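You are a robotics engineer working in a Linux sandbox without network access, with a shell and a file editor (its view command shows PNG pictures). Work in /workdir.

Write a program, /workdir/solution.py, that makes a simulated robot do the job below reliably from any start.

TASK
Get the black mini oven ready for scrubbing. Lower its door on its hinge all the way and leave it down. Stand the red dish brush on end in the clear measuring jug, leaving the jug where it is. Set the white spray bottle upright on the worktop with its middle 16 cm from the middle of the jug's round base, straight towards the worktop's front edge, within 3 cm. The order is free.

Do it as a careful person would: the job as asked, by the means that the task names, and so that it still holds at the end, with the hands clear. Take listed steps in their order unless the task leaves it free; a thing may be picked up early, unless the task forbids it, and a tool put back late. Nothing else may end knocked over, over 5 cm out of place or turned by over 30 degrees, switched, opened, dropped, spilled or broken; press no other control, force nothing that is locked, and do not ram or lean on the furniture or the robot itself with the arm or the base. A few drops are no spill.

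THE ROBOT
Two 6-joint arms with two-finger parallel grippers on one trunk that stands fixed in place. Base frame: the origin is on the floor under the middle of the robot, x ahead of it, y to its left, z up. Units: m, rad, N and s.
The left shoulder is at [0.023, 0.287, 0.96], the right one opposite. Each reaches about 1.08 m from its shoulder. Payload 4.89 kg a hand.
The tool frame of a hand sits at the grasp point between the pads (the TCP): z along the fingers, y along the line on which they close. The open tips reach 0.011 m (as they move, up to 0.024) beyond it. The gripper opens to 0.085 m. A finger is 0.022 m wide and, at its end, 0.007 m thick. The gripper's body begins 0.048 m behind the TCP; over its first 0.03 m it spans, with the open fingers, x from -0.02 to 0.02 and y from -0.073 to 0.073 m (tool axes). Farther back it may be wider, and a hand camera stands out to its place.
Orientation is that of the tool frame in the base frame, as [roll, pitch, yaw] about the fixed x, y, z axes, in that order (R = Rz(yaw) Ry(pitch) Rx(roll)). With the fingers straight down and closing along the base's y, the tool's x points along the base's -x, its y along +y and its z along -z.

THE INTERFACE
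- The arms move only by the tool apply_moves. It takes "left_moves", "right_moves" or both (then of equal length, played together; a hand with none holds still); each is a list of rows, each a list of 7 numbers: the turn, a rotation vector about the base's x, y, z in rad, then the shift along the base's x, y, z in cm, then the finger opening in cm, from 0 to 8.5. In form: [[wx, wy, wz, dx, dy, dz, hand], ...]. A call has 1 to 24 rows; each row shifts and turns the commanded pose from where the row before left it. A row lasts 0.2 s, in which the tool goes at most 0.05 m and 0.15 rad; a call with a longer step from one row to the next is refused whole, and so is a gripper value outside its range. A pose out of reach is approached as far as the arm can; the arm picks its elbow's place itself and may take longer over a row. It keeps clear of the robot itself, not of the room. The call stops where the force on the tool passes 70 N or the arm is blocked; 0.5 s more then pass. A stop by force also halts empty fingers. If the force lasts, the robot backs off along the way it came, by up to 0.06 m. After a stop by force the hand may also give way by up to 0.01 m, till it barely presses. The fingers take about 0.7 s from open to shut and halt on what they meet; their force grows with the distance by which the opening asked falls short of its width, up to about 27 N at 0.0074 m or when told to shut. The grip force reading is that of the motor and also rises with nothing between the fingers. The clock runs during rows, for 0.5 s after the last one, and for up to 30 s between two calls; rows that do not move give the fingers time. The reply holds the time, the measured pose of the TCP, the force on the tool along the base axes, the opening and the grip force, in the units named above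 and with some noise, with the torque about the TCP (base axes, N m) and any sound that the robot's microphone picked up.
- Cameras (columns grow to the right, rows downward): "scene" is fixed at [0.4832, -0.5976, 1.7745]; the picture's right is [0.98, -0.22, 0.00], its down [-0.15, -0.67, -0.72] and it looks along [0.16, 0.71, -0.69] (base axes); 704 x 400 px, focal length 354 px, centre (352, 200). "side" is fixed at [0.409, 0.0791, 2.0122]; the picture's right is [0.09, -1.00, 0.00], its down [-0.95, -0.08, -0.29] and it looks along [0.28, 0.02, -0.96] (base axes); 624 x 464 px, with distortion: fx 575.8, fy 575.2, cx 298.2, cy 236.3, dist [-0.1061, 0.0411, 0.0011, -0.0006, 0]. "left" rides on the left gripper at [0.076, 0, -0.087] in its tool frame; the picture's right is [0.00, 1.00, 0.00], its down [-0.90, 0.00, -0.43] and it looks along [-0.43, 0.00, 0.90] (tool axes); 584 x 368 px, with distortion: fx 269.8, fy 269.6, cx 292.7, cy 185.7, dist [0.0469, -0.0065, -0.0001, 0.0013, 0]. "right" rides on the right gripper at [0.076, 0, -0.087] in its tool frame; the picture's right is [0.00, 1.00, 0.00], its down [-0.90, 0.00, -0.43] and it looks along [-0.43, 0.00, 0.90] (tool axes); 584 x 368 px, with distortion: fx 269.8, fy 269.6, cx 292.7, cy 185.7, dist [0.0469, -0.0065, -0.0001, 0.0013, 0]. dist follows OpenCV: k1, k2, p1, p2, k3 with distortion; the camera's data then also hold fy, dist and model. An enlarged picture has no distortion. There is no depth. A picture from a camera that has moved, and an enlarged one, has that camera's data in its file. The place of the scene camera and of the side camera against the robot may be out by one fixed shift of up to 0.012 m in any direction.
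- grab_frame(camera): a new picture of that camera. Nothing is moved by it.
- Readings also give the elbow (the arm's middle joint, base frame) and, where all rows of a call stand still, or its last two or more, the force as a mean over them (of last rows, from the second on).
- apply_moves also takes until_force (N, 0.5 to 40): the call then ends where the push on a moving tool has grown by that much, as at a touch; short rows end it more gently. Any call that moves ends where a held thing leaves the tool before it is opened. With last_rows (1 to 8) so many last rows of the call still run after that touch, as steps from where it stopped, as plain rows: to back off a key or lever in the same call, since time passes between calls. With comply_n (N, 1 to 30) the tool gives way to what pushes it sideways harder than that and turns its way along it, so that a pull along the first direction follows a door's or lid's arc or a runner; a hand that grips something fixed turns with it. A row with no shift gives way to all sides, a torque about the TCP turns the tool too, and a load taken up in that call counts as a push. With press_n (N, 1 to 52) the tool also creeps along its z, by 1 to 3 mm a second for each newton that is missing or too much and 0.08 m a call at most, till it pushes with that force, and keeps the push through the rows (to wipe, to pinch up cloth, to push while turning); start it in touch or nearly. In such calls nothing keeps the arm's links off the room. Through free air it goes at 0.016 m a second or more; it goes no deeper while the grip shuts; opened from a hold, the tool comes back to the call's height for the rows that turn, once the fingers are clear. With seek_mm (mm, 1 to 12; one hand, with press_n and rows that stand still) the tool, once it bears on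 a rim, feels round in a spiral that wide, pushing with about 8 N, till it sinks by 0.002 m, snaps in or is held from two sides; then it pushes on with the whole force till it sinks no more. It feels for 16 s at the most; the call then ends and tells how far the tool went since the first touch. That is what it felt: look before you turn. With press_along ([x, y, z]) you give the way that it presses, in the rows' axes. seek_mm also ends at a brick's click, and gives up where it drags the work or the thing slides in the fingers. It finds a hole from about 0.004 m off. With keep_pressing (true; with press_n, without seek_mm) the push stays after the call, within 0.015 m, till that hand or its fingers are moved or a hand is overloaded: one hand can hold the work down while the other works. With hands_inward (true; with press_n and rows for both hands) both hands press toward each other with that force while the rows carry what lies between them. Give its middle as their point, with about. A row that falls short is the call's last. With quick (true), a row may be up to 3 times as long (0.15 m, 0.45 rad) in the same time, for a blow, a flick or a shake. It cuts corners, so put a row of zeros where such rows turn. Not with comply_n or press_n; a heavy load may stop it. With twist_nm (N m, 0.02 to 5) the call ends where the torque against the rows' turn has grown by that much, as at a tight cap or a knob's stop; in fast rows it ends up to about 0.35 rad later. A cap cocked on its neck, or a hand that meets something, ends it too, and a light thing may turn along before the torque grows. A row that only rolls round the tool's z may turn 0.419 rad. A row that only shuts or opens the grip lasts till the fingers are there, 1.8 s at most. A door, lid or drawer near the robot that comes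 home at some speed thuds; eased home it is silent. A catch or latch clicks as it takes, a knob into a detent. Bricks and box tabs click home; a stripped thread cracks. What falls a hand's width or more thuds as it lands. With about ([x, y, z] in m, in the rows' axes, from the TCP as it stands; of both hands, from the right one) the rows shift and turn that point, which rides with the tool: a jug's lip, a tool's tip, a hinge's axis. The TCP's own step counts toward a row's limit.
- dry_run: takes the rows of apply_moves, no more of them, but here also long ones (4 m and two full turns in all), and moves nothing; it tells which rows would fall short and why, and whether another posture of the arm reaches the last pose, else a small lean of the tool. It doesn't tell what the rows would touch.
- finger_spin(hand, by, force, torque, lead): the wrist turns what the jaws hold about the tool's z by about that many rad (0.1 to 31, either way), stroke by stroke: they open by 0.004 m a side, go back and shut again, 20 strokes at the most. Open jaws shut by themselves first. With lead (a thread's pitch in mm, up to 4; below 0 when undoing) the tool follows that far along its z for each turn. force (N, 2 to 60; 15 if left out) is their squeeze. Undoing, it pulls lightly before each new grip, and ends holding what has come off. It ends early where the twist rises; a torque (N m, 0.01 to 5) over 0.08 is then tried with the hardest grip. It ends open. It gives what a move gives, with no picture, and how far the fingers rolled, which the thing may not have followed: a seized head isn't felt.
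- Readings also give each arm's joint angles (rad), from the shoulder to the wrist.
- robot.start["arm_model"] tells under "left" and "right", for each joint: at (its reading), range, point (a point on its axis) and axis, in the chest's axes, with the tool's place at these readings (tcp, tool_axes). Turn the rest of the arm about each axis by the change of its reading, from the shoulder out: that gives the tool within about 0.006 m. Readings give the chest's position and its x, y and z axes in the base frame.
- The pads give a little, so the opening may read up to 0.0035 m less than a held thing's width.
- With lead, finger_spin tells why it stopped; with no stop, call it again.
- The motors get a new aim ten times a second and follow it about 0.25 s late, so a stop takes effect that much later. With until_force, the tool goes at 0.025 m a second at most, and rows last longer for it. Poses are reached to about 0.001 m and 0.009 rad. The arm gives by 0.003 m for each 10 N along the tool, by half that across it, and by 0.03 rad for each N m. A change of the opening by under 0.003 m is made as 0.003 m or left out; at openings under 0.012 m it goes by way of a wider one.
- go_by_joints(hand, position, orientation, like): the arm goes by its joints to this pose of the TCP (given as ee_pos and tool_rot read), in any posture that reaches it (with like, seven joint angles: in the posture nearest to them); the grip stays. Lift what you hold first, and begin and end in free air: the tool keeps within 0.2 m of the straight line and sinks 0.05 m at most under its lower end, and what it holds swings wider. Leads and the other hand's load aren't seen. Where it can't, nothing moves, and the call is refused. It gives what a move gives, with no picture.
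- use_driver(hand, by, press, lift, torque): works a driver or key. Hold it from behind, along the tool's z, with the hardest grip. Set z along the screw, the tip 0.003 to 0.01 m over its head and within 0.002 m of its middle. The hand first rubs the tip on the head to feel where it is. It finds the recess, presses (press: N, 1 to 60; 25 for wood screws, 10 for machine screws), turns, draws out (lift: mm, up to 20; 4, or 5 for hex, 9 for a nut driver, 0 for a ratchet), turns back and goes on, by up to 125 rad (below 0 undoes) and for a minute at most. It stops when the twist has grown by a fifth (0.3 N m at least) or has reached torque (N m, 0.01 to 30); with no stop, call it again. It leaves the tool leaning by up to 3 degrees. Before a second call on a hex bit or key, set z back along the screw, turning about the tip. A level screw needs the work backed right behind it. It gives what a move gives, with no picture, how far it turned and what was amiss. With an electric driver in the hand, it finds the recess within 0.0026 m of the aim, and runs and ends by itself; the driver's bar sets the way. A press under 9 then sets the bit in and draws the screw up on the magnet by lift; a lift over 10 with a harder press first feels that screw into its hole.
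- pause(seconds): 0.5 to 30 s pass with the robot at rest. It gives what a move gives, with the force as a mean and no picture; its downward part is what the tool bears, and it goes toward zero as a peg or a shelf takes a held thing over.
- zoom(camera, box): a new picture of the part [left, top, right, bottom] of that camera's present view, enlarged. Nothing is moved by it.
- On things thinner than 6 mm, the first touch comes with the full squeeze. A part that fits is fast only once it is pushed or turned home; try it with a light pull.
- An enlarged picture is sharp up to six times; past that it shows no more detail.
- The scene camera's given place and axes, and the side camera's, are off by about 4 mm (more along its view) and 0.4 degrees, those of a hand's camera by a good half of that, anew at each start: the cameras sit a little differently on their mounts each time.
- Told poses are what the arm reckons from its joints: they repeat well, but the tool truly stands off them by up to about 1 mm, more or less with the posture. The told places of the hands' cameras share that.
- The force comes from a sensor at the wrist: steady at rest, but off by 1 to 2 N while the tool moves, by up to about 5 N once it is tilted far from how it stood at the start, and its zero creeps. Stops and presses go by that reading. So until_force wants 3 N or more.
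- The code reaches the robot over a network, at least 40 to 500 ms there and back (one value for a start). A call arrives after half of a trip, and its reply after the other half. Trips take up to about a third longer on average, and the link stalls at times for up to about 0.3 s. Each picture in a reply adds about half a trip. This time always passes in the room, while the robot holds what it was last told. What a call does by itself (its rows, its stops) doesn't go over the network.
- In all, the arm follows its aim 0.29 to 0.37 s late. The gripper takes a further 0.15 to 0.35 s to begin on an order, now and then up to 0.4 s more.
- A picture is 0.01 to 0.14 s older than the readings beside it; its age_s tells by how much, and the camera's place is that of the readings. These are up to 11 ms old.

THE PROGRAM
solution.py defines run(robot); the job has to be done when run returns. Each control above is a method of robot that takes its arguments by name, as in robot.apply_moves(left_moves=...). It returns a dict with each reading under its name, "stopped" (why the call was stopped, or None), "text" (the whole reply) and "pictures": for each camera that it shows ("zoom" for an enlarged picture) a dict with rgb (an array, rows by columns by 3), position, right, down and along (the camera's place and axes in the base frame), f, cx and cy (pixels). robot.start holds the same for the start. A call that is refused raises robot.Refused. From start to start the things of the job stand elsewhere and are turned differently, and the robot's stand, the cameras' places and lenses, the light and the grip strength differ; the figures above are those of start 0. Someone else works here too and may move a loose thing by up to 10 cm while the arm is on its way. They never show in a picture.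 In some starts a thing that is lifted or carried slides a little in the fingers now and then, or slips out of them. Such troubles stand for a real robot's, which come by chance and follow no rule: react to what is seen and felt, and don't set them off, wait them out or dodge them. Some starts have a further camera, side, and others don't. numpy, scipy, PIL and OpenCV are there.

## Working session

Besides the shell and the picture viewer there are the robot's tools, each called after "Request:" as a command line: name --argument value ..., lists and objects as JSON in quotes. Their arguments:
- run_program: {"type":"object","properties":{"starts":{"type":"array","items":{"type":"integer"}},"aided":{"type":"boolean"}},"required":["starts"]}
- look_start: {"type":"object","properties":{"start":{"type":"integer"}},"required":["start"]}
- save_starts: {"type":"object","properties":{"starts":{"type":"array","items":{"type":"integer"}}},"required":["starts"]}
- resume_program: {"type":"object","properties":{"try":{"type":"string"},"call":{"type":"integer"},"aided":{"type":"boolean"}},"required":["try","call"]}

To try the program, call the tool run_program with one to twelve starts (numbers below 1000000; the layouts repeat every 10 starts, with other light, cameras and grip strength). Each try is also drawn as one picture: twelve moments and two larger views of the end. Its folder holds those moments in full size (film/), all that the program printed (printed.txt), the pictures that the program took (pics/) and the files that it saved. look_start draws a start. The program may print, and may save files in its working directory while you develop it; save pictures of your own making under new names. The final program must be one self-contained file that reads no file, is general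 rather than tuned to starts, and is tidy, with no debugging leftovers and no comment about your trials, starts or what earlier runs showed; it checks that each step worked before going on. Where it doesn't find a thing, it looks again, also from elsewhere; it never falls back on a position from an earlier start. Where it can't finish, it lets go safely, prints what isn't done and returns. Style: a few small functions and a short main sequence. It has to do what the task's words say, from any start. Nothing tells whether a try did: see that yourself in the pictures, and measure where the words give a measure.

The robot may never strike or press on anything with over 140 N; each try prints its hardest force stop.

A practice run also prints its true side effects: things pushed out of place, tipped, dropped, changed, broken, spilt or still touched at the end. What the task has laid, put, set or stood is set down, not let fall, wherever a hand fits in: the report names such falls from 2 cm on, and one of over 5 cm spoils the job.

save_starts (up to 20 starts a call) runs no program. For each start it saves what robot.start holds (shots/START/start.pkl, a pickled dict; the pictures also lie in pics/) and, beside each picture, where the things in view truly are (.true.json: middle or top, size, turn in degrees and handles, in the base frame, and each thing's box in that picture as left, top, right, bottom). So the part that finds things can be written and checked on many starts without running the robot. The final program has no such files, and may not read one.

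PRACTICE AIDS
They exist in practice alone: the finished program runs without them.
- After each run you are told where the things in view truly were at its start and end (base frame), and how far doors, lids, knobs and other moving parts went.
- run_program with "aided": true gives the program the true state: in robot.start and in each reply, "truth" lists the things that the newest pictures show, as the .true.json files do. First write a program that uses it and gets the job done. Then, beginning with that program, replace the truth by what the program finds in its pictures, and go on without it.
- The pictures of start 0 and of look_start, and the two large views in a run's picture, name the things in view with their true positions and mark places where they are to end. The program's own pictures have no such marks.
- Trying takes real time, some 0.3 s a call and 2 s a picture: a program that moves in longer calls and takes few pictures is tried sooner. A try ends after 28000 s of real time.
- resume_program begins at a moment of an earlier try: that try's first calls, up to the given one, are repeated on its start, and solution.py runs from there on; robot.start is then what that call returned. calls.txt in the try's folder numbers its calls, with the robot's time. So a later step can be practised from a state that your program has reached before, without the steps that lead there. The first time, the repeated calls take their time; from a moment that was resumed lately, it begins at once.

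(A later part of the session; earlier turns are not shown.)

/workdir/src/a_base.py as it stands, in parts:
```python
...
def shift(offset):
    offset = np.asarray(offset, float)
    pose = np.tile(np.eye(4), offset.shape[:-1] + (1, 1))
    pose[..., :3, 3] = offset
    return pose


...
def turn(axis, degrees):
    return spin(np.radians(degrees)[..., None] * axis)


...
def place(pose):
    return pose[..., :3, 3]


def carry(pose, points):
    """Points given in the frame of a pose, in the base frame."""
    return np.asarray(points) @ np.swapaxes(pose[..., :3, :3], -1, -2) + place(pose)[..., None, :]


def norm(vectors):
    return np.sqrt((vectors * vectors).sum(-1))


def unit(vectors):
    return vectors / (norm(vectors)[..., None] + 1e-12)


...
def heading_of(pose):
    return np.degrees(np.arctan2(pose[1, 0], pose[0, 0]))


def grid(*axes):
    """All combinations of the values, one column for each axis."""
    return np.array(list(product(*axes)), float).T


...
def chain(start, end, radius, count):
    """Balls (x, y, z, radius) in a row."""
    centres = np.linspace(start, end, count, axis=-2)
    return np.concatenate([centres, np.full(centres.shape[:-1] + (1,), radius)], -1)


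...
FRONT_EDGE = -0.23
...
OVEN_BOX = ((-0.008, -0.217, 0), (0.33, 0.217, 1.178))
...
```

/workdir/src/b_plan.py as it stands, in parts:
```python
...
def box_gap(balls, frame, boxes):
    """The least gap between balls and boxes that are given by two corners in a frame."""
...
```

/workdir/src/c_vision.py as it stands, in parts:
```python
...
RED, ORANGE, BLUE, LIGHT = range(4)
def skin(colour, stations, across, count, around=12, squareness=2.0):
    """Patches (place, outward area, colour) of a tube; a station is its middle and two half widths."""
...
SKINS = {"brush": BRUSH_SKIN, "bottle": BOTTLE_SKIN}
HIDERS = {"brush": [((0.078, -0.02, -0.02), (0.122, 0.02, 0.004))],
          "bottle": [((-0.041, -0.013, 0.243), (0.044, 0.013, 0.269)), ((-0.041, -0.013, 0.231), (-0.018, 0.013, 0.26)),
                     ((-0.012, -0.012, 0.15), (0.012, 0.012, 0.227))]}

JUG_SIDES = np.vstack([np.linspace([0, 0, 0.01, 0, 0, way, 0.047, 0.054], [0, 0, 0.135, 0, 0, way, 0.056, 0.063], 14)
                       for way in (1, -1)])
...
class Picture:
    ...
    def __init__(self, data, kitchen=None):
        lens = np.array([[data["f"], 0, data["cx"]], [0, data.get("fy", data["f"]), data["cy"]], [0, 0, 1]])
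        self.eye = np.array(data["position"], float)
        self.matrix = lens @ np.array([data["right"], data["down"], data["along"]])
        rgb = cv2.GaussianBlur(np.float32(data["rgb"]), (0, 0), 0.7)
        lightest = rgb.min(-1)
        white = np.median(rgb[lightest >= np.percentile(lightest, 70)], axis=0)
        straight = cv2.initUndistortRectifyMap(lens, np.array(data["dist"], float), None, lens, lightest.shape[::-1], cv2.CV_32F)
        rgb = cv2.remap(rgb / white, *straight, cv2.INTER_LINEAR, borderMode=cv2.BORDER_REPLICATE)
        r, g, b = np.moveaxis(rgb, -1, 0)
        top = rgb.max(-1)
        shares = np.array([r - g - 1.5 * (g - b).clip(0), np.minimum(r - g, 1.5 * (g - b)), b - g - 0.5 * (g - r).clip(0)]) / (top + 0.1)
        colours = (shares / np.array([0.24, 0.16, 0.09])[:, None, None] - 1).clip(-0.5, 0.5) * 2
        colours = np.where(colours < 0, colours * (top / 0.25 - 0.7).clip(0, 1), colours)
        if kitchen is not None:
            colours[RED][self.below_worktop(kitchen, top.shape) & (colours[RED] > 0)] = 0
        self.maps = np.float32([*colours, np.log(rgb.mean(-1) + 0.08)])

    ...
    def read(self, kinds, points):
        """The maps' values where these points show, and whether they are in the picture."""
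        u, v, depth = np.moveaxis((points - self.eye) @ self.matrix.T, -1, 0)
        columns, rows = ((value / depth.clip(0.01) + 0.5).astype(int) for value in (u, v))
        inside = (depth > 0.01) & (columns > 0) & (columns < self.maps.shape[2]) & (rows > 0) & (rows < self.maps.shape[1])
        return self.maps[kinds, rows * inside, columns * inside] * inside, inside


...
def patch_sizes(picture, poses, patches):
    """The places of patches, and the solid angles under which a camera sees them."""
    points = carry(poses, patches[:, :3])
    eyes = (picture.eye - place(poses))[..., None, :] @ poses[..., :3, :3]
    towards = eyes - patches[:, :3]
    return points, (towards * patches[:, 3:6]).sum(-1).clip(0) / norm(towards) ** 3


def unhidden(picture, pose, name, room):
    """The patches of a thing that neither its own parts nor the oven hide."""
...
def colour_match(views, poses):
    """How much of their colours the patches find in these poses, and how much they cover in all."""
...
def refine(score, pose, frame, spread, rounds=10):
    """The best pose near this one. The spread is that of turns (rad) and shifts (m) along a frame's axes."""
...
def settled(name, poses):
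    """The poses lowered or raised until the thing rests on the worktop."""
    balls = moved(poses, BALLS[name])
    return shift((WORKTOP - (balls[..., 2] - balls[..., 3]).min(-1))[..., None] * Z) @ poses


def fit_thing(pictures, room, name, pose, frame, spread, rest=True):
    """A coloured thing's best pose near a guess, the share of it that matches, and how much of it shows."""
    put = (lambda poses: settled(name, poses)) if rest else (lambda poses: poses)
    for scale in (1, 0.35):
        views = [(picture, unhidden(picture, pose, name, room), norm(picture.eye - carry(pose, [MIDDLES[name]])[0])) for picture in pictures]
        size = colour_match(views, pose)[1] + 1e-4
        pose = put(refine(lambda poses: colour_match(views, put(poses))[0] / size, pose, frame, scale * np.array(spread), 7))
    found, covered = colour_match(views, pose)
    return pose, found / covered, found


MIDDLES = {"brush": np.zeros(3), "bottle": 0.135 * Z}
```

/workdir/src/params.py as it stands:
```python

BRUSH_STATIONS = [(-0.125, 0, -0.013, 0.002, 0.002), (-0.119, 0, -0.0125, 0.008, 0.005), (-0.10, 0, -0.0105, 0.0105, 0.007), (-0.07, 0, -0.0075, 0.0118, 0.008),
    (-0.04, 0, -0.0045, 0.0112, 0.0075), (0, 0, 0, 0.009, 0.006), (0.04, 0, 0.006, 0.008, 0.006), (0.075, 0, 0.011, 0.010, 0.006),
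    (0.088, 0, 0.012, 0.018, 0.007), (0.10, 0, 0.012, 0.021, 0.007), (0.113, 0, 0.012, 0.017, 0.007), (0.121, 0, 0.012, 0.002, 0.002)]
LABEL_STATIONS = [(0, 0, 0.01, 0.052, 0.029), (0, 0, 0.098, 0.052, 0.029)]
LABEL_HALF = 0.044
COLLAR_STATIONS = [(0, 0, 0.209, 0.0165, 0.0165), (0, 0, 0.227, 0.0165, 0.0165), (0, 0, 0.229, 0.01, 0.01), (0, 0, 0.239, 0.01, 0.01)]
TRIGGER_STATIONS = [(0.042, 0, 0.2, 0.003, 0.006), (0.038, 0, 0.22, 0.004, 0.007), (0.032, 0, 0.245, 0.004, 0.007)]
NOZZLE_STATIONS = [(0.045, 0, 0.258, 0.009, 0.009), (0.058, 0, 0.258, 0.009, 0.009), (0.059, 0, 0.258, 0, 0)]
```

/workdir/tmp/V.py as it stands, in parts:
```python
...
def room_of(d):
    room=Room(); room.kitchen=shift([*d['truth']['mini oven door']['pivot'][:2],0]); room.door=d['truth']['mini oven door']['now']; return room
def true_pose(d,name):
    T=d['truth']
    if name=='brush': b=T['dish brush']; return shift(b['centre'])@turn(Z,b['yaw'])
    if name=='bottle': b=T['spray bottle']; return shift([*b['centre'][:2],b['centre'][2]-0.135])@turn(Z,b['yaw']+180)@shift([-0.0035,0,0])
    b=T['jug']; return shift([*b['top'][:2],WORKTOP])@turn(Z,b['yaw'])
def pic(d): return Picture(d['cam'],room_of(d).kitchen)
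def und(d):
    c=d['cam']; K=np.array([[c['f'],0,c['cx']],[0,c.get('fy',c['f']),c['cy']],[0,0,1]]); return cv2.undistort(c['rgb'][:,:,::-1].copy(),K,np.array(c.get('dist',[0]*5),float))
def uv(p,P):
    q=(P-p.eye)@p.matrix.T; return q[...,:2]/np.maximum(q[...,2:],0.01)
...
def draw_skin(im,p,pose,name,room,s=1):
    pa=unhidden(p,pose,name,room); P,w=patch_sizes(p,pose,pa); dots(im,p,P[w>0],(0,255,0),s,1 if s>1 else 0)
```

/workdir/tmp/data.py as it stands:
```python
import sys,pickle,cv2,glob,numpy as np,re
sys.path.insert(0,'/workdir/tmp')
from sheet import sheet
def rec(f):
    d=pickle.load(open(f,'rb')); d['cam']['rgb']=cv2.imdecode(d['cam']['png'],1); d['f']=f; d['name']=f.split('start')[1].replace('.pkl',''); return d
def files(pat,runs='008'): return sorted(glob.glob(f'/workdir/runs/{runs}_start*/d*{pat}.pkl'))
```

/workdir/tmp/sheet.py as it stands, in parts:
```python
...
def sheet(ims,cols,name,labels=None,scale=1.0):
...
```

View /workdir/tmp/s.png

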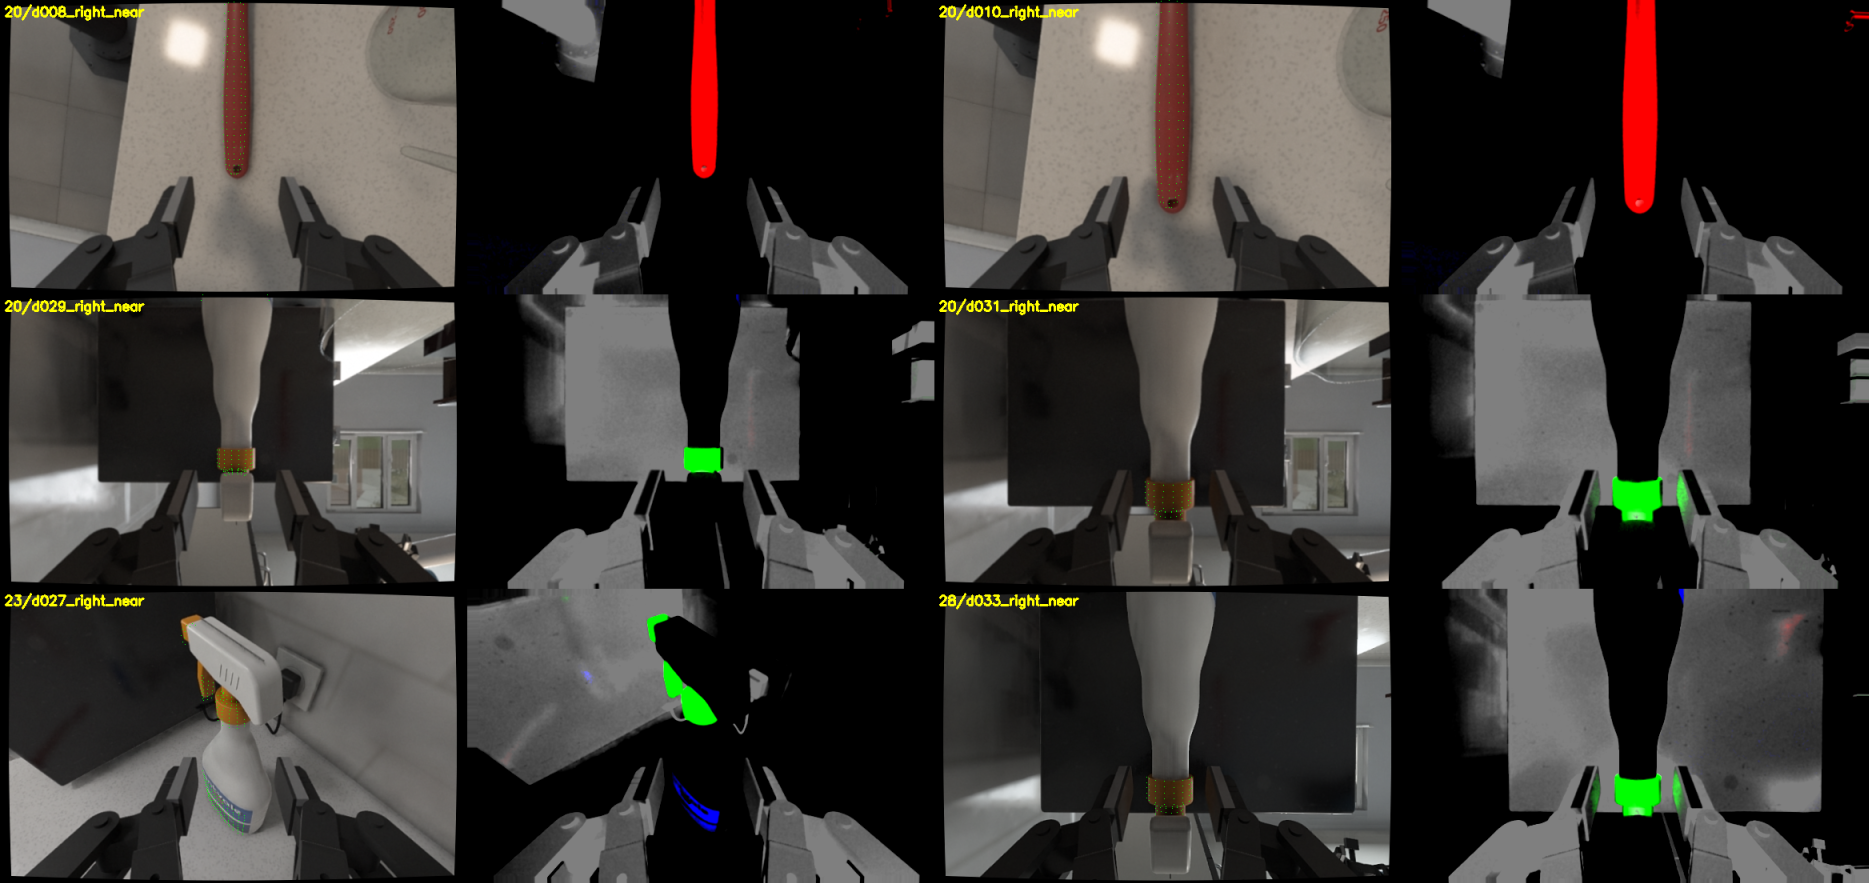

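```bash
cd /workdir/tmp; cat > b2.py <<'EOF'
from V import *
ims=[];lab=[]
def ev(p): 
    m=p.maps; return np.uint8(np.stack([m[BLUE],m[ORANGE],m[RED]],-1)*127+127)
for s in range(20,30):
    f=sorted(glob.glob(f'/workdir/runs/008_start{s}/d*survey1.pkl'))[1]
    d=rec(f); p=pic(d); room=room_of(d)
    c=uv(p,place(true_pose(d,'jug'))+0.1*Z); x0=int(np.clip(c[0]-110,0,584-220)); y0=int(np.clip(c[1]-100,0,368-250))
    im=und(d); ims+= [cv2.resize(i[y0:y0+250,x0:x0+220],None,fx=1.4,fy=1.4) for i in (im,ev(p))]; lab+=[d['name'][:7],'']
sheet(ims,6,'s.png',lab,1)
EOF
python3 b2.py
```

```text
(no output)
```

View /workdir/tmp/s.png

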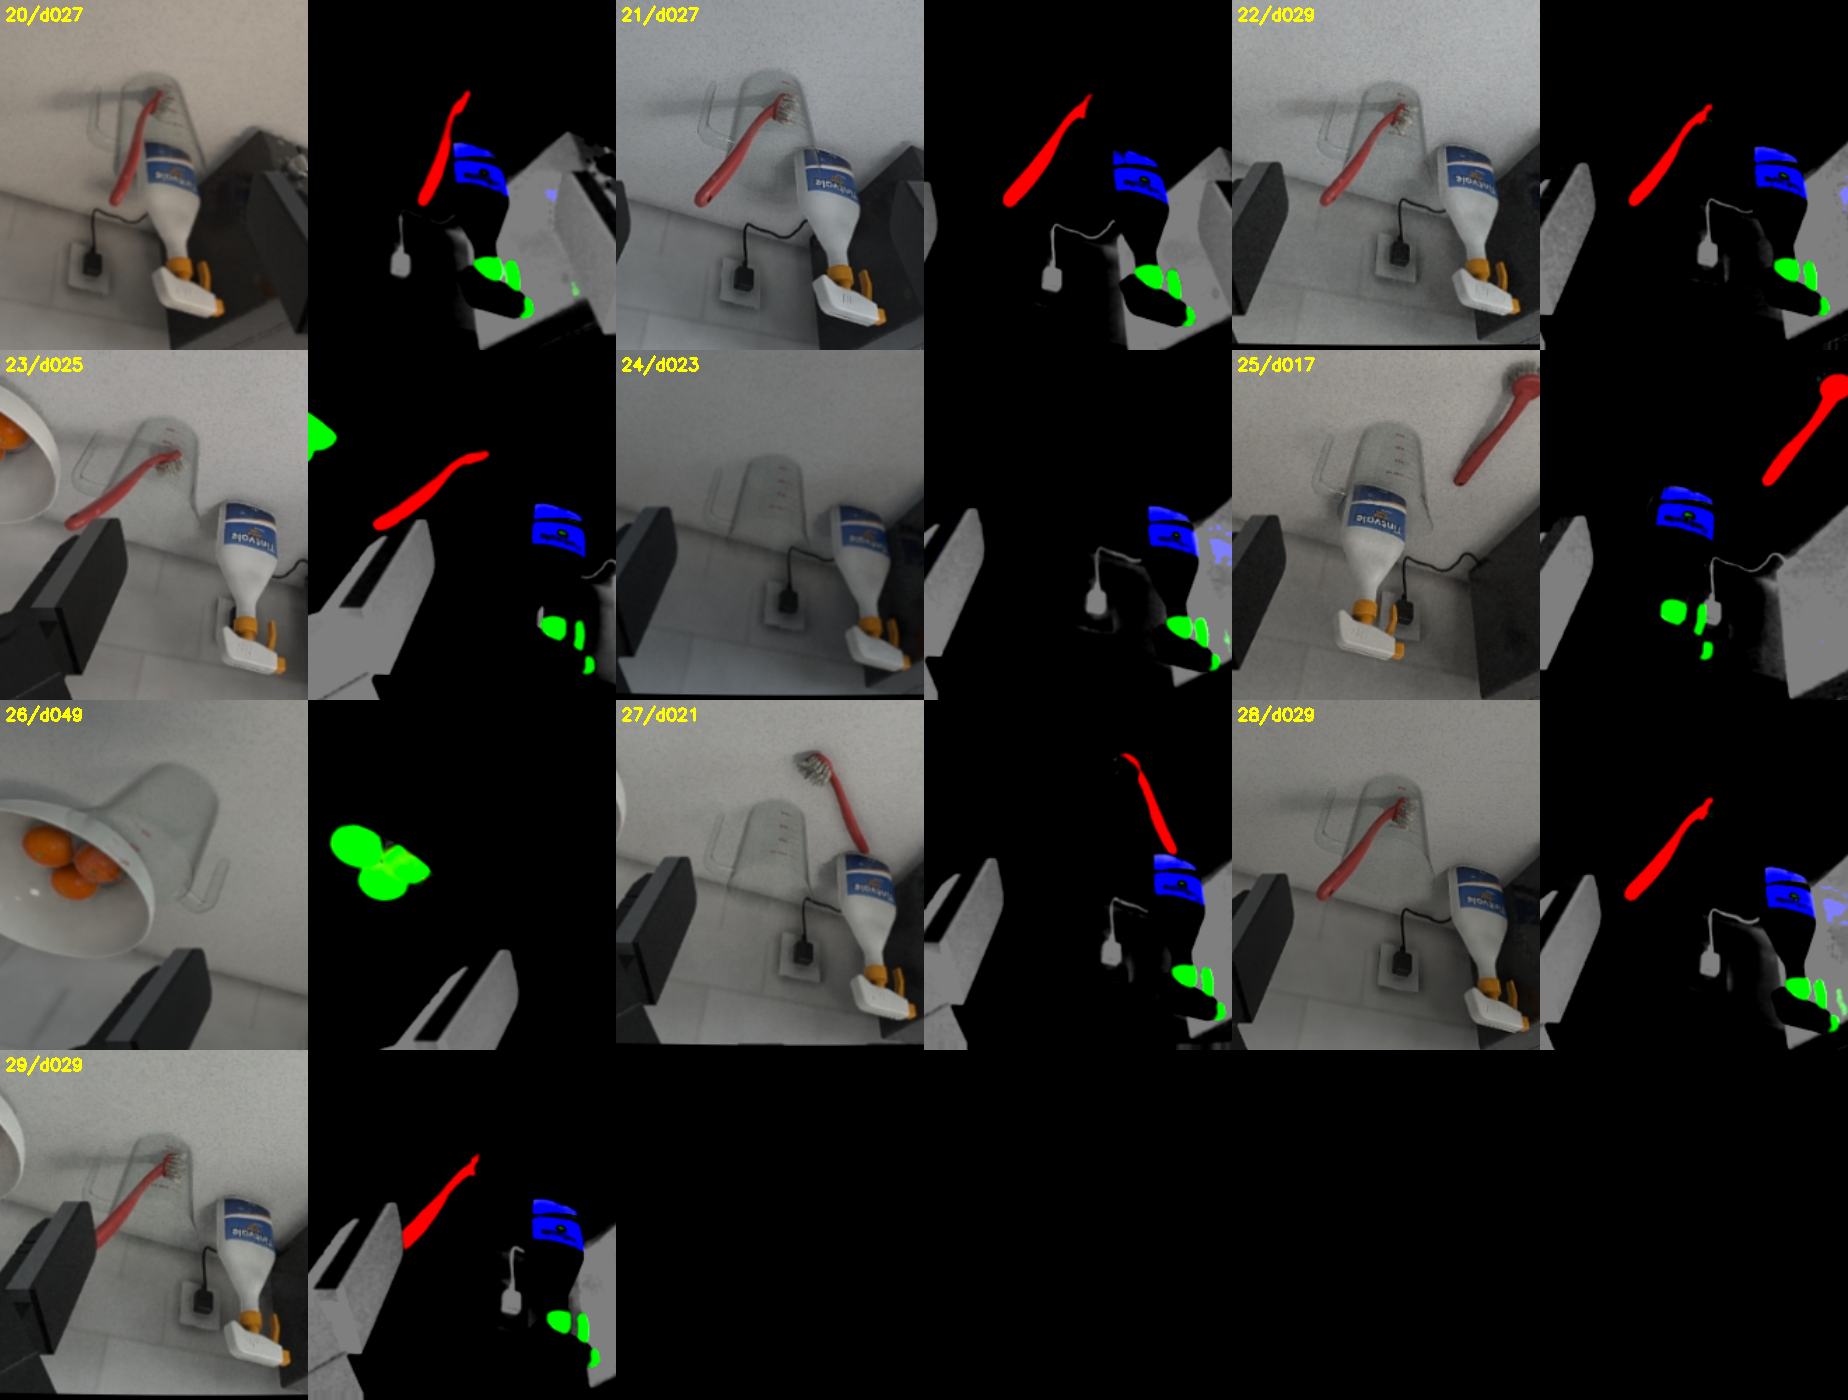

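```bash
cd /workdir; python3 - <<'EOF'
s=open('src/c_vision.py').read()
s=s[:s.index('def fit_thing')]
s=s.replace('''        if kitchen is not None:
''','''        colours[BLUE] = cv2.morphologyEx(colours[BLUE], cv2.MORPH_CLOSE, np.ones((7, 7)))
        if kitchen is not None:
''')
s=s.replace('''JUG_SIDES = np''','''MIDDLES = {"brush": np.zeros(3), "bottle": 0.135 * Z}
MARKS = {"brush": (RED, (-0.06, 0, -0.006)), "bottle": (ORANGE, (0, 0, 0.218))}
ATTITUDES = {"brush": [turn(Y, pitch) @ turn(X, roll) for pitch, roll in
                       ((0, 0), (0, 90), (0, -90), (-5, 180), (62, 0), (62, 90), (62, 180), (62, -90))],
             "bottle": [turn(X, roll) for roll in (0, 88, -88, 65, -65)] + [turn(Y, -85)]}

JUG_SIDES = np''')
s+='''def views_of(pictures, room, name, pose):
    """For each picture: the patches that may show, and a weight that evens out near and far views."""
    middle = carry(pose, [MIDDLES[name]])[0]
    return [(picture, unhidden(picture, pose, name, room), norm(picture.eye - middle)) for picture in pictures]


def fit_thing(pictures, room, name, pose, frame, spread, resting=True):
    """A coloured thing's best pose near a guess, the share of it that matches, and how much of it shows."""
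    def put(poses):
        return settled(name, poses) if resting else poses

    for scale in (1, 0.35):
        views = views_of(pictures, room, name, pose)
        size = colour_match(views, pose)[1] + 1e-4
        pose = put(refine(lambda poses: colour_match(views, put(poses))[0] / size, pose, frame, scale * np.array(spread), 7))
    found, covered = colour_match(views, pose)
    return pose, found / covered, found


def fit_resting(pictures, room, name, pose):
    """Fit a thing on the worktop; one that stands as usual can only shift and turn."""
    sway = 0 if pose[2, 2] > 0.9999 else 0.12
    frame = shift(carry(pose, [MARKS[name][1]])[0])
    return fit_thing(pictures, room, name, pose, frame, (sway, sway, 0.12, 0.006, 0.006, 0))


def worktop_spots(room, height, step):
    xs, ys = grid(np.arange(FRONT_EDGE - 0.05, 0.38, step), np.arange(-1.0, 0.25, step))
    free = (xs < -0.02) | (ys < -0.22)
    return carry(room.kitchen, np.stack([xs, ys, 0 * xs + height], -1)[free])


def search_thing(pictures, room, name):
    """Look all over the worktop for a coloured thing in each way that it can lie or stand."""
    colour, mark = MARKS[name]
    views = [(picture, SKINS[name][::7], 1) for picture in pictures]
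    guesses = []
    for attitude in ATTITUDES[name]:
        mark_place = carry(settled(name, attitude), [mark])[0]
        spots = worktop_spots(room, mark_place[2], 0.008)
        votes = sum(picture.read(colour, spots)[0].clip(0) for picture in pictures)
        spots = spots[np.argsort(-votes)[:min(150, (votes > 0.9).sum() + 1)]]
        poses = (shift(spots)[:, None] @ turn(Z, np.arange(0, 360, 7.5)) @ attitude @ shift(-np.array(mark))).reshape(-1, 4, 4)
        found = colour_match(views, poses)[0]
        guesses.append((found.max(), poses[found.argmax()]))
    guesses = guesses[:1] + sorted(guesses[1:], key=lambda guess: -guess[0])[:3]
    fits = [fit_resting(pictures, room, name, pose) for _, pose in guesses]
    pick = np.argmax([found * liking for (_, _, found), liking in zip(fits, (1.08, 1, 1, 1))])
    return fits[pick], fits
'''
open('src/c_vision.py','w').write(s)
EOF
cd tmp; cat >> data.py <<'EOF'
def surveys(runs='008'):
    for f0 in files('survey0',runs):
        dr=f0.rsplit('/',1)[0]; n=int(f0.split('/d')[-1][:3])
        g=[glob.glob(f'{dr}/d{k:03d}*.pkl') for k in range(n,n+4)]
        yield [rec(x[0]) for x in g if x and re.search('survey|watch',x[0])][:3]
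EOF
cat > s1.py <<'EOF'
from V import *
import time
name=sys.argv[1]
for ds in surveys():
    room=room_of(ds[0]); P=[pic(d) for d in ds]; d=ds[-1]
    t=time.time(); (pose,share,found),fits=search_thing(P,room,name); t=time.time()-t
    T=true_pose(d,name); tr=d['truth']['dish brush' if name=='brush' else 'spray bottle']
    e=place(pose)-place(T) if name=='brush' else carry(pose,[[0.0035,0,0.135]])[0]-tr['centre']
    print(ds[0]['name'][:7],'err',np.round(e*1000,1),'dyaw %.1f'%((heading_of(pose)-heading_of(T)+180)%360-180),'tilt',tr.get('tilt'),'%.0f'%np.degrees(np.arccos(min(1,pose[2,2]))),'share %.2f found %.4f'%(share,found),np.round([f[2]/found for f in fits],2),'%.1fs'%t)
EOF
python3 s1.py brush > /tmp/o1 & python3 s1.py bottle > /tmp/o2; wait; cat /tmp/o1; echo; cat /tmp/o2
```

```text
20/d004 err [0.  0.1 2.5] dyaw 0.3 tilt 0 0 share 0.87 found 0.0208 [1.   0.68 0.73 0.86] 1.1s
20/d025 err [-4.9  0.2  0. ] dyaw -1.9 tilt 116 115 share 0.75 found 0.0120 [-0.36  1.    0.8   0.85] 1.5s
20/d044 err [-4.4 -0.9  0.2] dyaw -6.1 tilt 116 115 share 0.51 found 0.0080 [-0.52  1.    0.96  0.76] 1.6s
20/d048 err [-4.7 -0.7  0.4] dyaw -0.5 tilt 116 114 share 0.51 found 0.0084 [-0.49  1.    0.87  0.74] 1.6s
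21/d004 err [-0.6  1.3  2.5] dyaw -0.8 tilt 0 0 share 0.86 found 0.0213 [1.   0.72 0.71 0.86] 1.1s
21/d025 err [ 0.2 -3.6  0.4] dyaw -5.8 tilt 121 120 share 0.69 found 0.0113 [-0.31  1.    0.81  0.86] 1.5s
21/d042 err [ 0.4 -3.3  0.1] dyaw -5.4 tilt 121 120 share 0.59 found 0.0099 [-0.44  1.    0.81  0.83] 1.5s
21/d046 err [ 0.8 -3.2  0.2] dyaw -6.2 tilt 121 120 share 0.61 found 0.0101 [-0.4   1.    0.83  0.84] 1.5s
22/d004 err [-1.2 -1.6  2.5] dyaw 0.0 tilt 0 0 share 0.77 found 0.0196 [1.   0.77 0.78 0.69] 1.2s
22/d027 err [ 0.7 -0.9  1.1] dyaw -5.7 tilt 120 119 share 0.72 found 0.0103 [-0.28  1.    0.84  0.85] 1.6s
22/d044 err [ 1.5 -0.   1.1] dyaw -6.8 tilt 120 119 share 0.40 found 0.0057 [-0.51  1.    0.79 -0.14] 1.5s
22/d048 err [1.3 0.4 0.9] dyaw -6.3 tilt 120 120 share 0.40 found 0.0057 [-0.52  1.    0.6   0.78] 1.5s
23/d004 err [-4.5 -0.3  2.5] dyaw -0.9 tilt 0 0 share 0.76 found 0.0151 [1.   0.66 0.88 0.76] 1.2s
23/d023 err [-5.  -4.   0.7] dyaw -3.6 tilt 122 119 share 0.45 found 0.0058 [-0.36  1.    0.81  0.82] 1.5s
23/d040 err [-2.8 -8.6  1.6] dyaw -10.1 tilt 122 118 share 0.17 found 0.0022 [-1.01  1.   -0.59 -0.18] 1.4s
23/d044 err [-3.3 -6.6  1.3] dyaw -7.5 tilt 122 119 share 0.14 found 0.0017 [-1.43  1.   -0.39 -0.77] 1.3s
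24/d004 err [ 5.5 -5.2  2.5] dyaw -1.3 tilt 0 0 share 0.66 found 0.0150 [1.   0.85 0.96 0.78] 1.3s
24/d021 err [ 1.  -2.8  2.5] dyaw -0.1 tilt 0 0 share 0.85 found 0.0202 [1.   0.72 0.9  0.72] 1.2s
24/d044 err [ 2.8 -5.7  0.7] dyaw -0.7 tilt 120 119 share 0.65 found 0.0085 [-0.21  1.    0.9   0.88] 1.5s
25/d004 err [1.2 0.7 2.5] dyaw -0.6 tilt 0 0 share 0.77 found 0.0172 [1.   0.85 0.75 0.81] 1.4s
25/d015 err [0.4 0.5 2.5] dyaw -0.1 tilt 0 0 share 0.77 found 0.0166 [1.   0.63 0.75 0.63] 1.3s
25/d036 err [-7.8 -4.4  4.7] dyaw 37.4 tilt 111 88 share 0.51 found 0.0083 [-0.44  0.84  1.    0.95] 1.6s
25/d055 err [-8.5 -3.8  3.5] dyaw 36.2 tilt 111 91 share 0.33 found 0.0052 [-0.47  0.59  1.   -0.09] 1.5s
25/d059 err [-8.1 -4.7  4.8] dyaw 34.1 tilt 111 88 share 0.32 found 0.0051 [-0.5   0.69  1.   -0.09] 1.6s
26/d004 err [-1.4 -1.3  2.5] dyaw 0.6 tilt 0 0 share 0.85 found 0.0184 [1.   0.77 0.95 0.75] 1.3s
26/d047 err [-7.2  4.2  2.9] dyaw -1.3 tilt 138 104 share 0.49 found 0.0077 [0.46 1.   1.   0.82] 1.0s
26/d074 err [ 5.4 -7.7  0.3] dyaw 13.4 tilt 115 119 share 0.83 found 0.0136 [-0.01  1.    0.83  0.89] 1.7s
26/d085 err [ 5.4 -7.5  0.1] dyaw 11.5 tilt 115 119 share 0.83 found 0.0137 [-0.    1.    0.84  0.79] 1.7s
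27/d004 err [0.3 3.9 2.5] dyaw 0.7 tilt 0 0 share 0.85 found 0.0191 [1.   0.78 0.94 0.76] 1.3s
27/d019 err [33.4 39.  -1.1] dyaw 171.3 tilt 138 169 share 0.47 found 0.0061 [0.25 1.   0.85 0.84] 1.0s
27/d038 err [-11.5  16.6  -1.1] dyaw 173.8 tilt 138 174 share 0.52 found 0.0092 [0.48 1.   0.84 0.82] 1.1s
27/d063 err [ 5.2 -1.6 -0. ] dyaw 14.7 tilt 113 117 share 0.81 found 0.0134 [-0.08  1.    0.83  0.93] 1.7s
27/d078 err [ 3.7 -1.5 -0.7] dyaw 17.2 tilt 113 119 share 0.80 found 0.0129 [-0.1   1.    0.85  0.91] 1.7s
27/d082 err [ 4.8 -1.5  0.1] dyaw 18.3 tilt 113 118 share 0.79 found 0.0128 [-0.11  1.    0.86  0.97] 1.7s
28/d004 err [ 1.2 -4.9  2.5] dyaw -0.8 tilt 0 0 share 0.85 found 0.0203 [1.   0.85 0.83 0.71] 1.4s
28/d027 err [-0.7  0.9  0.2] dyaw -8.7 tilt 119 119 share 0.62 found 0.0090 [-0.34  1.    0.82  0.79] 1.7s
28/d044 err [0.  0.3 0.4] dyaw -11.0 tilt 119 119 share 0.42 found 0.0060 [-0.5   1.    0.77 -0.08] 1.7s
28/d048 err [ 0.5 -0.   0.5] dyaw -9.8 tilt 119 119 share 0.47 found 0.0068 [-0.46  1.    0.76  0.65] 1.6s
29/d004 err [-3.5 -4.2  2.5] dyaw -0.9 tilt 0 0 share 0.85 found 0.0204 [1.   0.82 0.7  0.86] 1.3s
29/d027 err [ 1.  -6.9  0.4] dyaw -10.2 tilt 116 119 share 0.54 found 0.0076 [-0.25  1.    0.79  0.87] 1.5s
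29/d044 err [ 2.3 -8.2  0.9] dyaw -15.5 tilt 116 118 share 0.47 found 0.0063 [-0.34  1.    0.7   0.76] 1.5s
29/d048 err [ 1.8 -7.4  0.7] dyaw -15.8 tilt 116 118 share 0.49 found 0.0066 [-0.37  1.    0.76  0.8 ] 1.4s

20/d004 err [2.7 3.6 0. ] dyaw 3.9 tilt 0 0 share 0.72 found 0.0183 [1.   0.02 0.02 0.06] 1.7s
20/d025 err [3.2 3.5 0. ] dyaw 3.8 tilt 0 0 share 0.72 found 0.0183 [1.   0.01 0.04 0.  ] 1.5s
20/d044 err [0.3 2.  0. ] dyaw 0.2 tilt 0 0 share 0.63 found 0.0142 [1.   0.08 0.03 0.12] 1.4s
20/d048 err [0.3 1.9 0. ] dyaw 0.4 tilt 0 0 share 0.61 found 0.0139 [1.   0.03 0.21 0.12] 1.4s
21/d004 err [-0.4  3.5  0. ] dyaw 2.1 tilt 0 0 share 0.81 found 0.0216 [1.   0.5  0.39 0.01] 1.4s
21/d025 err [0.3 2.6 0. ] dyaw 2.7 tilt 0 0 share 0.80 found 0.0216 [1.   0.5  0.4  0.02] 1.4s
21/d042 err [-0.7  1.9  0. ] dyaw -0.0 tilt 0 0 share 0.70 found 0.0157 [1.   0.06 0.02 0.13] 1.5s
21/d046 err [-0.6  2.   0. ] dyaw -0.1 tilt 0 0 share 0.71 found 0.0160 [1.   0.05 0.02 0.1 ] 1.4s
22/d004 err [3.5 4.9 0. ] dyaw 5.4 tilt 0 0 share 0.86 found 0.0209 [1.   0.6  0.01 0.06] 1.4s
22/d027 err [3.8 4.3 0. ] dyaw 4.3 tilt 0 0 share 0.86 found 0.0208 [1.   0.6  0.62 0.05] 1.4s
22/d044 err [2.7 4.1 0. ] dyaw 0.9 tilt 0 0 share 0.78 found 0.0217 [ 1.    0.1   0.16 -0.02] 1.5s
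22/d048 err [2.6 3.5 0. ] dyaw 1.0 tilt 0 0 share 0.78 found 0.0217 [ 1.    0.11  0.13 -0.03] 1.4s
23/d004 err [-4.9  2.4  0. ] dyaw 2.0 tilt 0 0 share 0.77 found 0.0213 [1.   0.03 0.01 0.03] 1.5s
23/d023 err [-4.5  2.1  0. ] dyaw 0.2 tilt 0 0 share 0.77 found 0.0212 [1.   0.02 0.03 0.07] 1.5s
23/d040 err [-4.1  1.5  0. ] dyaw -2.6 tilt 0 0 share 0.69 found 0.0180 [ 1.    0.02  0.02 -0.03] 1.4s
23/d044 err [-3.9  1.5  0. ] dyaw -1.3 tilt 0 0 share 0.68 found 0.0175 [ 1.    0.01  0.02 -0.03] 1.5s
24/d004 err [ 1.4 -2.9  0. ] dyaw 4.8 tilt 0 0 share 0.81 found 0.0190 [1.   0.02 0.06 0.66] 1.4s
24/d021 err [ 1.9 -1.6  0. ] dyaw 5.2 tilt 0 0 share 0.81 found 0.0190 [1.   0.66 0.04 0.01] 1.4s
24/d044 err [ 1.7 -2.3  0. ] dyaw 4.7 tilt 0 0 share 0.81 found 0.0189 [1.   0.66 0.07 0.09] 1.5s
25/d004 err [1.7 0.3 0. ] dyaw -0.2 tilt 0 0 share 0.76 found 0.0234 [1.   0.01 0.05 0.08] 1.6s
25/d015 err [1.7 0.1 0. ] dyaw 2.7 tilt 0 0 share 0.79 found 0.0240 [1.   0.02 0.01 0.05] 1.5s
25/d036 err [1.7 0.4 0. ] dyaw -1.0 tilt 0 0 share 0.70 found 0.0213 [1.   0.03 0.1  0.03] 1.5s
25/d055 err [ 0.5 -0.1  0. ] dyaw 1.1 tilt 0 0 share 0.78 found 0.0212 [1.   0.03 0.01 0.02] 1.6s
25/d059 err [ 1.1 -0.1  0. ] dyaw 1.1 tilt 0 0 share 0.78 found 0.0212 [1.   0.02 0.01 0.02] 1.5s
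26/d004 err [7.  1.7 0. ] dyaw 4.3 tilt 0 0 share 0.88 found 0.0203 [1.   0.04 0.02 0.09] 1.5s
26/d047 err [6.9 2.2 0. ] dyaw 2.3 tilt 0 0 share 0.88 found 0.0200 [1.   0.04 0.01 0.08] 1.4s
26/d074 err [7.2 2.5 0. ] dyaw 4.4 tilt 0 0 share 0.88 found 0.0201 [1.   0.04 0.09 0.02] 1.4s
26/d085 err [ 21.8   9.8 -18.5] dyaw -171.3 tilt 54 64 share 0.58 found 0.0149 [0.34 1.   0.93 0.06] 1.3s
27/d004 err [2.1 3.1 0. ] dyaw 2.4 tilt 0 0 share 0.85 found 0.0202 [1.   0.05 0.01 0.58] 1.5s
27/d019 err [0.9 3.8 0. ] dyaw 5.1 tilt 0 0 share 0.83 found 0.0199 [1.   0.59 0.02 0.05] 1.5s
27/d038 err [0.7 2.6 0. ] dyaw 2.5 tilt 0 0 share 0.85 found 0.0202 [1.   0.59 0.05 0.  ] 1.5s
27/d063 err [0.2 2.9 0. ] dyaw 5.6 tilt 0 0 share 0.83 found 0.0201 [1.   0.6  0.05 0.02] 1.5s
27/d078 err [1.8 3.4 0. ] dyaw -1.3 tilt 0 0 share 0.81 found 0.0241 [1.   0.02 0.06 0.06] 1.5s
27/d082 err [2.  2.7 0. ] dyaw -0.1 tilt 0 0 share 0.82 found 0.0243 [1.   0.06 0.01 0.07] 1.4s
28/d004 err [2.7 2.7 0. ] dyaw 7.7 tilt 0 0 share 0.85 found 0.0195 [ 1.    0.05  0.03 -0.  ] 1.4s
28/d027 err [5.7 3.4 0. ] dyaw 4.3 tilt 0 0 share 0.87 found 0.0196 [ 1.    0.05  0.02 -0.  ] 1.4s
28/d044 err [4.4 3.6 0. ] dyaw 2.4 tilt 0 0 share 0.73 found 0.0192 [1.   0.06 0.01 0.03] 1.4s
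28/d048 err [4.6 3.1 0. ] dyaw 2.4 tilt 0 0 share 0.75 found 0.0196 [ 1.    0.05 -0.    0.01] 1.5s
29/d004 err [-3.   1.4  0. ] dyaw -0.3 tilt 0 0 share 0.81 found 0.0201 [1.   0.62 0.08 0.01] 1.5s
29/d027 err [-3.2  0.7  0. ] dyaw 2.3 tilt 0 0 share 0.82 found 0.0205 [1.   0.62 0.06 0.03] 1.4s
29/d044 err [-2.2  2.   0. ] dyaw -2.1 tilt 0 0 share 0.68 found 0.0197 [1.   0.11 0.16 0.01] 1.5s
29/d048 err [-2.2  2.   0. ] dyaw -1.8 tilt 0 0 share 0.71 found 0.0205 [1.   0.1  0.16 0.01] 1.4s
```

```bash
cd /workdir/tmp; cat > cal.py <<'EOF'
from V import *
from scipy.ndimage import map_coordinates
name=sys.argv[1]; key={'brush':'dish brush','bottle':'spray bottle'}[name]
D=[]
for f in files('first')+files('survey?')+files('watch')+files('near'):
    d=rec(f); t=d['truth'][key]
    if key not in d['fresh'] or t.get('tilt')!=0: continue
    if name=='bottle' and d['truth']['dish brush']['tilt']!=0 and 'near' not in f and int(f.split('/d')[-1][:3])%2: continue
    p=pic(d); T=true_pose(d,name); room=room_of(d)
    v=views_of([p],room,name,T); fo,co=colour_match(v,T)
    if fo/co>0.3 and fo>0.002: D.append([p,T,room,v[0][2],np.zeros(2),d['name']])
print(len(D))
def build(q):
    if name=='brush':
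        st=[(x,0,z,a,b) for x,z,a,b in q.reshape(-1,4)]
        return skin(RED,st,(Y,Z),70,14)
    z0,z1,a,b,half,c0,c1,cr,s1,sr=q[:10]
    L=skin(BLUE,[(0,0,z0,a,b),(0,0,z1,a,b)],(X,Y),16,80,2.6); L[:,3:6]*=np.clip((half-abs(L[:,[0]]))/0.004+0.5,0,1)
    tr=[(x,0,z,u,v) for x,z,u,v in q[10:22].reshape(3,4)]
    n0,n1,nz,nr=q[22:26]
    return np.vstack([L,skin(ORANGE,[(0,0,c0,cr,cr),(0,0,c1,cr,cr),(0,0,c1+0.001,sr,sr),(0,0,s1,sr,sr)],(X,Y),20,20),skin(ORANGE,tr,(X,Y),14,12,4),skin(ORANGE,[(n0,0,nz,nr,nr),(n1,0,nz,nr,nr),(n1+0.001,0,nz,0,0)],(Y,Z),10,16,5)])
if name=='brush': q=np.array(BRUSH_STATIONS)[:,[0,2,3,4]].ravel().astype(float); free=[i for i in range(len(q)) if i%4 or i//4 in (0,1,8,10,11)]
else: q=np.r_[0.01,0.098,0.052,0.029,0.044,0.209,0.227,0.0165,0.239,0.01,np.array(TRIGGER_STATIONS)[:,[0,2,3,4]].ravel(),0.045,0.058,0.258,0.009]; free=range(len(q))
def masks(sk):
    out=[]
    for p,T,room,*_ in D:
        pts=carry(T,sk[:,:3]); tw=unit(p.eye-pts)
        near,far=(chain(pts+a*tw,pts+b*tw,0.0,12) for a,b in ((0.004,0.05),(0.03,0.4)))
        out.append((box_gap(near,T,HIDERS[name])>0)&(box_gap(far,room.kitchen,[OVEN_BOX])>0))
    return out
def one(e,sk,m,off=None):
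    p,T,room,w,o,_=e; o=o if off is None else off
    pts,sz=patch_sizes(p,T,sk[m]); k=sz>0; u=uv(p,pts[k])+o
    v=map_coordinates(p.maps,[sk[m][k,6],u[:,1],u[:,0]],order=1,cval=0)
    return w*w**0.5*(v*sz[k]).sum()
for it in range(5):
    sk=build(q); M=masks(sk)
    for e,m in zip(D,M):
        for st in (1.5,0.7,0.3):
            c=[e[4]+st*np.array(x) for x in product((-1,0,1),repeat=2)]
            sc=np.array([one(e,sk,m,o) for o in c]); sc=sc-abs(sc).max()*0.004*np.array([(o**2).sum() for o in c])*(e[3]/0.5)**2
            e[4]=c[sc.argmax()]
    F=lambda q:(lambda s:sum(one(e,s,m) for e,m in zip(D,M)))(build(q))
    cur=F(q); st=[0.002,0.001,0.001,0.0005,0.0005][it]
    for i in free:
        for sg in (1,-1):
            ok=False
            for _ in range(3):
                r=q.copy(); r[i]+=sg*st
                if name=='brush' and i%4>1 and r[i]<0.001: break
                v=F(r)
                if v>cur*1.0003: q,cur,ok=r,v,True
                else: break
            if ok: break
    print(it,cur,np.mean([e[4] for e in D],0),np.std([e[4] for e in D],0),flush=True)
print(np.round(q.reshape(-1,4),4).tolist() if name=='brush' else np.round(q,4).tolist())
EOF
export OMP_NUM_THREADS=1; timeout 550 python3 cal.py brush > /tmp/o1 2>&1 & timeout 550 python3 cal.py bottle > /tmp/o2 2>&1; wait; cat /tmp/o1; echo; cat /tmp/o2
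```

```text
96
0 0.48391855629294733 [ 0.224  -0.1198] [1.2963 1.0831]
1 0.49356775799181013 [ 0.4792 -0.4656] [1.6252 1.0103]
2 0.4954535902664992 [ 0.4698 -0.4938] [1.7501 1.1059]
3 0.49561037093140436 [ 0.475  -0.4865] [1.7403 1.0757]
4 0.4957414859418188 [ 0.4792 -0.4969] [1.7459 1.0843]
[[-0.125, -0.013, 0.002, 0.002], [-0.123, -0.0145, 0.01, 0.005], [-0.1, -0.0125, 0.0125, 0.009], [-0.07, -0.0115, 0.0128, 0.008], [-0.04, -0.0055, 0.0127, 0.0075], [0.0, 0.004, 0.009, 0.008], [0.04, 0.012, 0.008, 0.006], [0.075, 0.012, 0.01, 0.006], [0.089, 0.006, 0.02, 0.007], [0.1, 0.01, 0.021, 0.007], [0.113, 0.011, 0.017, 0.007], [0.119, 0.011, 0.002, 0.002]]

107
0 0.5687258922909559 [ 0.4794 -0.0645] [1.1191 1.3145]
1 0.585361385949648 [ 0.2346 -0.1215] [1.2196 1.6709]
2 0.5881620955465122 [ 0.3037 -0.1822] [1.3161 1.912 ]
3 0.5888862779349899 [ 0.3037 -0.2103] [1.3288 1.9869]
4 0.5888215311209994 [ 0.3037 -0.2579] [1.2769 2.0206]
[0.013, 0.098, 0.0525, 0.029, 0.048, 0.207, 0.225, 0.017, 0.235, 0.01, 0.041, 0.2, 0.004, 0.008, 0.0435, 0.222, 0.006, 0.008, 0.032, 0.2515, 0.004, 0.009, 0.045, 0.058, 0.258, 0.009]
```

```bash
cd /workdir; cat > src/params.py <<'EOF'

BRUSH_STATIONS = [
    (-0.125, 0, -0.014, 0.002, 0.002), (-0.121, 0, -0.014, 0.009, 0.005), (-0.1, 0, -0.0125, 0.012, 0.008),
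    (-0.07, 0, -0.0105, 0.0125, 0.008), (-0.04, 0, -0.0055, 0.012, 0.008), (0, 0, 0.004, 0.009, 0.007),
    (0.04, 0, 0.0115, 0.008, 0.006), (0.075, 0, 0.012, 0.01, 0.006), (0.088, 0, 0.009, 0.019, 0.007),
    (0.1, 0, 0.009, 0.021, 0.007), (0.113, 0, 0.009, 0.017, 0.007), (0.12, 0, 0.009, 0.002, 0.002)]
LABEL_STATIONS = [(0, 0, 0.013, 0.0525, 0.029), (0, 0, 0.098, 0.0525, 0.029)]
LABEL_HALF = 0.048
COLLAR_STATIONS = [(0, 0, 0.207, 0.017, 0.017), (0, 0, 0.225, 0.017, 0.017), (0, 0, 0.226, 0.01, 0.01), (0, 0, 0.235, 0.01, 0.01)]
TRIGGER_STATIONS = [(0.041, 0, 0.2, 0.004, 0.008), (0.043, 0, 0.222, 0.005, 0.008), (0.033, 0, 0.25, 0.004, 0.008)]
NOZZLE_STATIONS = [(0.045, 0, 0.258, 0.009, 0.009), (0.058, 0, 0.258, 0.009, 0.009), (0.059, 0, 0.258, 0, 0)]
EOF
cd tmp; cat > b3.py <<'EOF'
from V import *
ims=[];lab=[]
for ds in surveys():
    if ds[0]['name'][:7] not in ('27/d019','26/d047','25/d036','29/d027'): continue
    room=room_of(ds[0]); P=[pic(d) for d in ds]; T=ds[-1]['truth']['dish brush']
    best=None
    for pitch,roll in product((0,) if T['centre'][2]<0.96 else (62,),range(0,360,45)):
      for dy in ((0,) if T['centre'][2]<0.96 else (0,90,180,270)):
        g=shift(T['centre'])@turn(Z,T['yaw']+dy)@turn(Y,pitch)@turn(X,roll)
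        r=fit_thing(P,room,'brush',g,g,(0.3,0.15,0.15,0.006,0.006,0.006),False)
        if best is None or r[2]>best[2]: best=r
    pose=best[0]; print(ds[0]['name'],T,place(pose),np.degrees(Rotation.from_matrix(pose[:3,:3]).as_euler('xyz')),best[1:],(place(settled('brush',pose))-place(pose))[2])
    for d,p in zip(ds,P):
        im=cv2.resize(und(d),None,fx=3,fy=3,interpolation=cv2.INTER_CUBIC); draw_skin(im,p,pose,'brush',room,3)
        c=uv(p,place(pose))*3; x0=int(np.clip(c[0]-250,0,1752-500)); y0=int(np.clip(c[1]-200,0,1104-400)); ims.append(im[y0:y0+400,x0:x0+500]); lab.append(d['name'])
sheet(ims,3,'s.png',lab)
EOF
python3 b3.py
```

```text
25/d036_right_survey0 {'name': 'dish brush', 'centre': [0.797, -0.221, 1.026], 'size': [0.25, 0.05, 0.039], 'yaw': 83.0, 'tilt': 111, 'foot_top_z': [0.9, 1.151], 'handles': [[0.797, -0.243, 1.087]]} [ 0.7916 -0.2223  1.0286] [-148.0278   65.0664   83.0698] (np.float64(0.6169009084465318), np.float64(0.009860275638798306)) -0.003973790630946716
26/d047_right_survey0 {'name': 'dish brush', 'centre': [0.662, 0.181, 0.923], 'size': [0.25, 0.05, 0.039], 'yaw': -47.0, 'tilt': 138, 'foot_top_z': [0.879, 0.967], 'handles': [[0.621, 0.233, 0.921]]} [0.6637 0.1825 0.9173] [143.2721  -6.0422 -47.9792] (np.float64(0.8587521518291117), np.float64(0.013517238736652558)) 0.006195959591605682
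27/d019_right_survey0 {'name': 'dish brush', 'centre': [0.849, -0.095, 0.923], 'size': [0.25, 0.05, 0.039], 'yaw': -128.0, 'tilt': 138, 'foot_top_z': [0.879, 0.967], 'handles': [[0.893, -0.047, 0.921]]} [ 0.8518 -0.0928  0.9188] [ 137.6617   -4.5215 -127.3849] (np.float64(0.7685036584622692), np.float64(0.009404789896264289)) 0.007378850048118779
29/d027_right_survey0 {'name': 'dish brush', 'centre': [0.958, -0.34, 1.022], 'size': [0.25, 0.05, 0.039], 'yaw': 86.0, 'tilt': 116, 'foot_top_z': [0.899, 1.145], 'handles': [[0.952, -0.368, 1.081]]} [ 0.9586 -0.3426  1.0155] [157.141   59.6388  87.5622] (np.float64(0.526104783076082), np.float64(0.008553890056818286)) 0.005311842440267833
```

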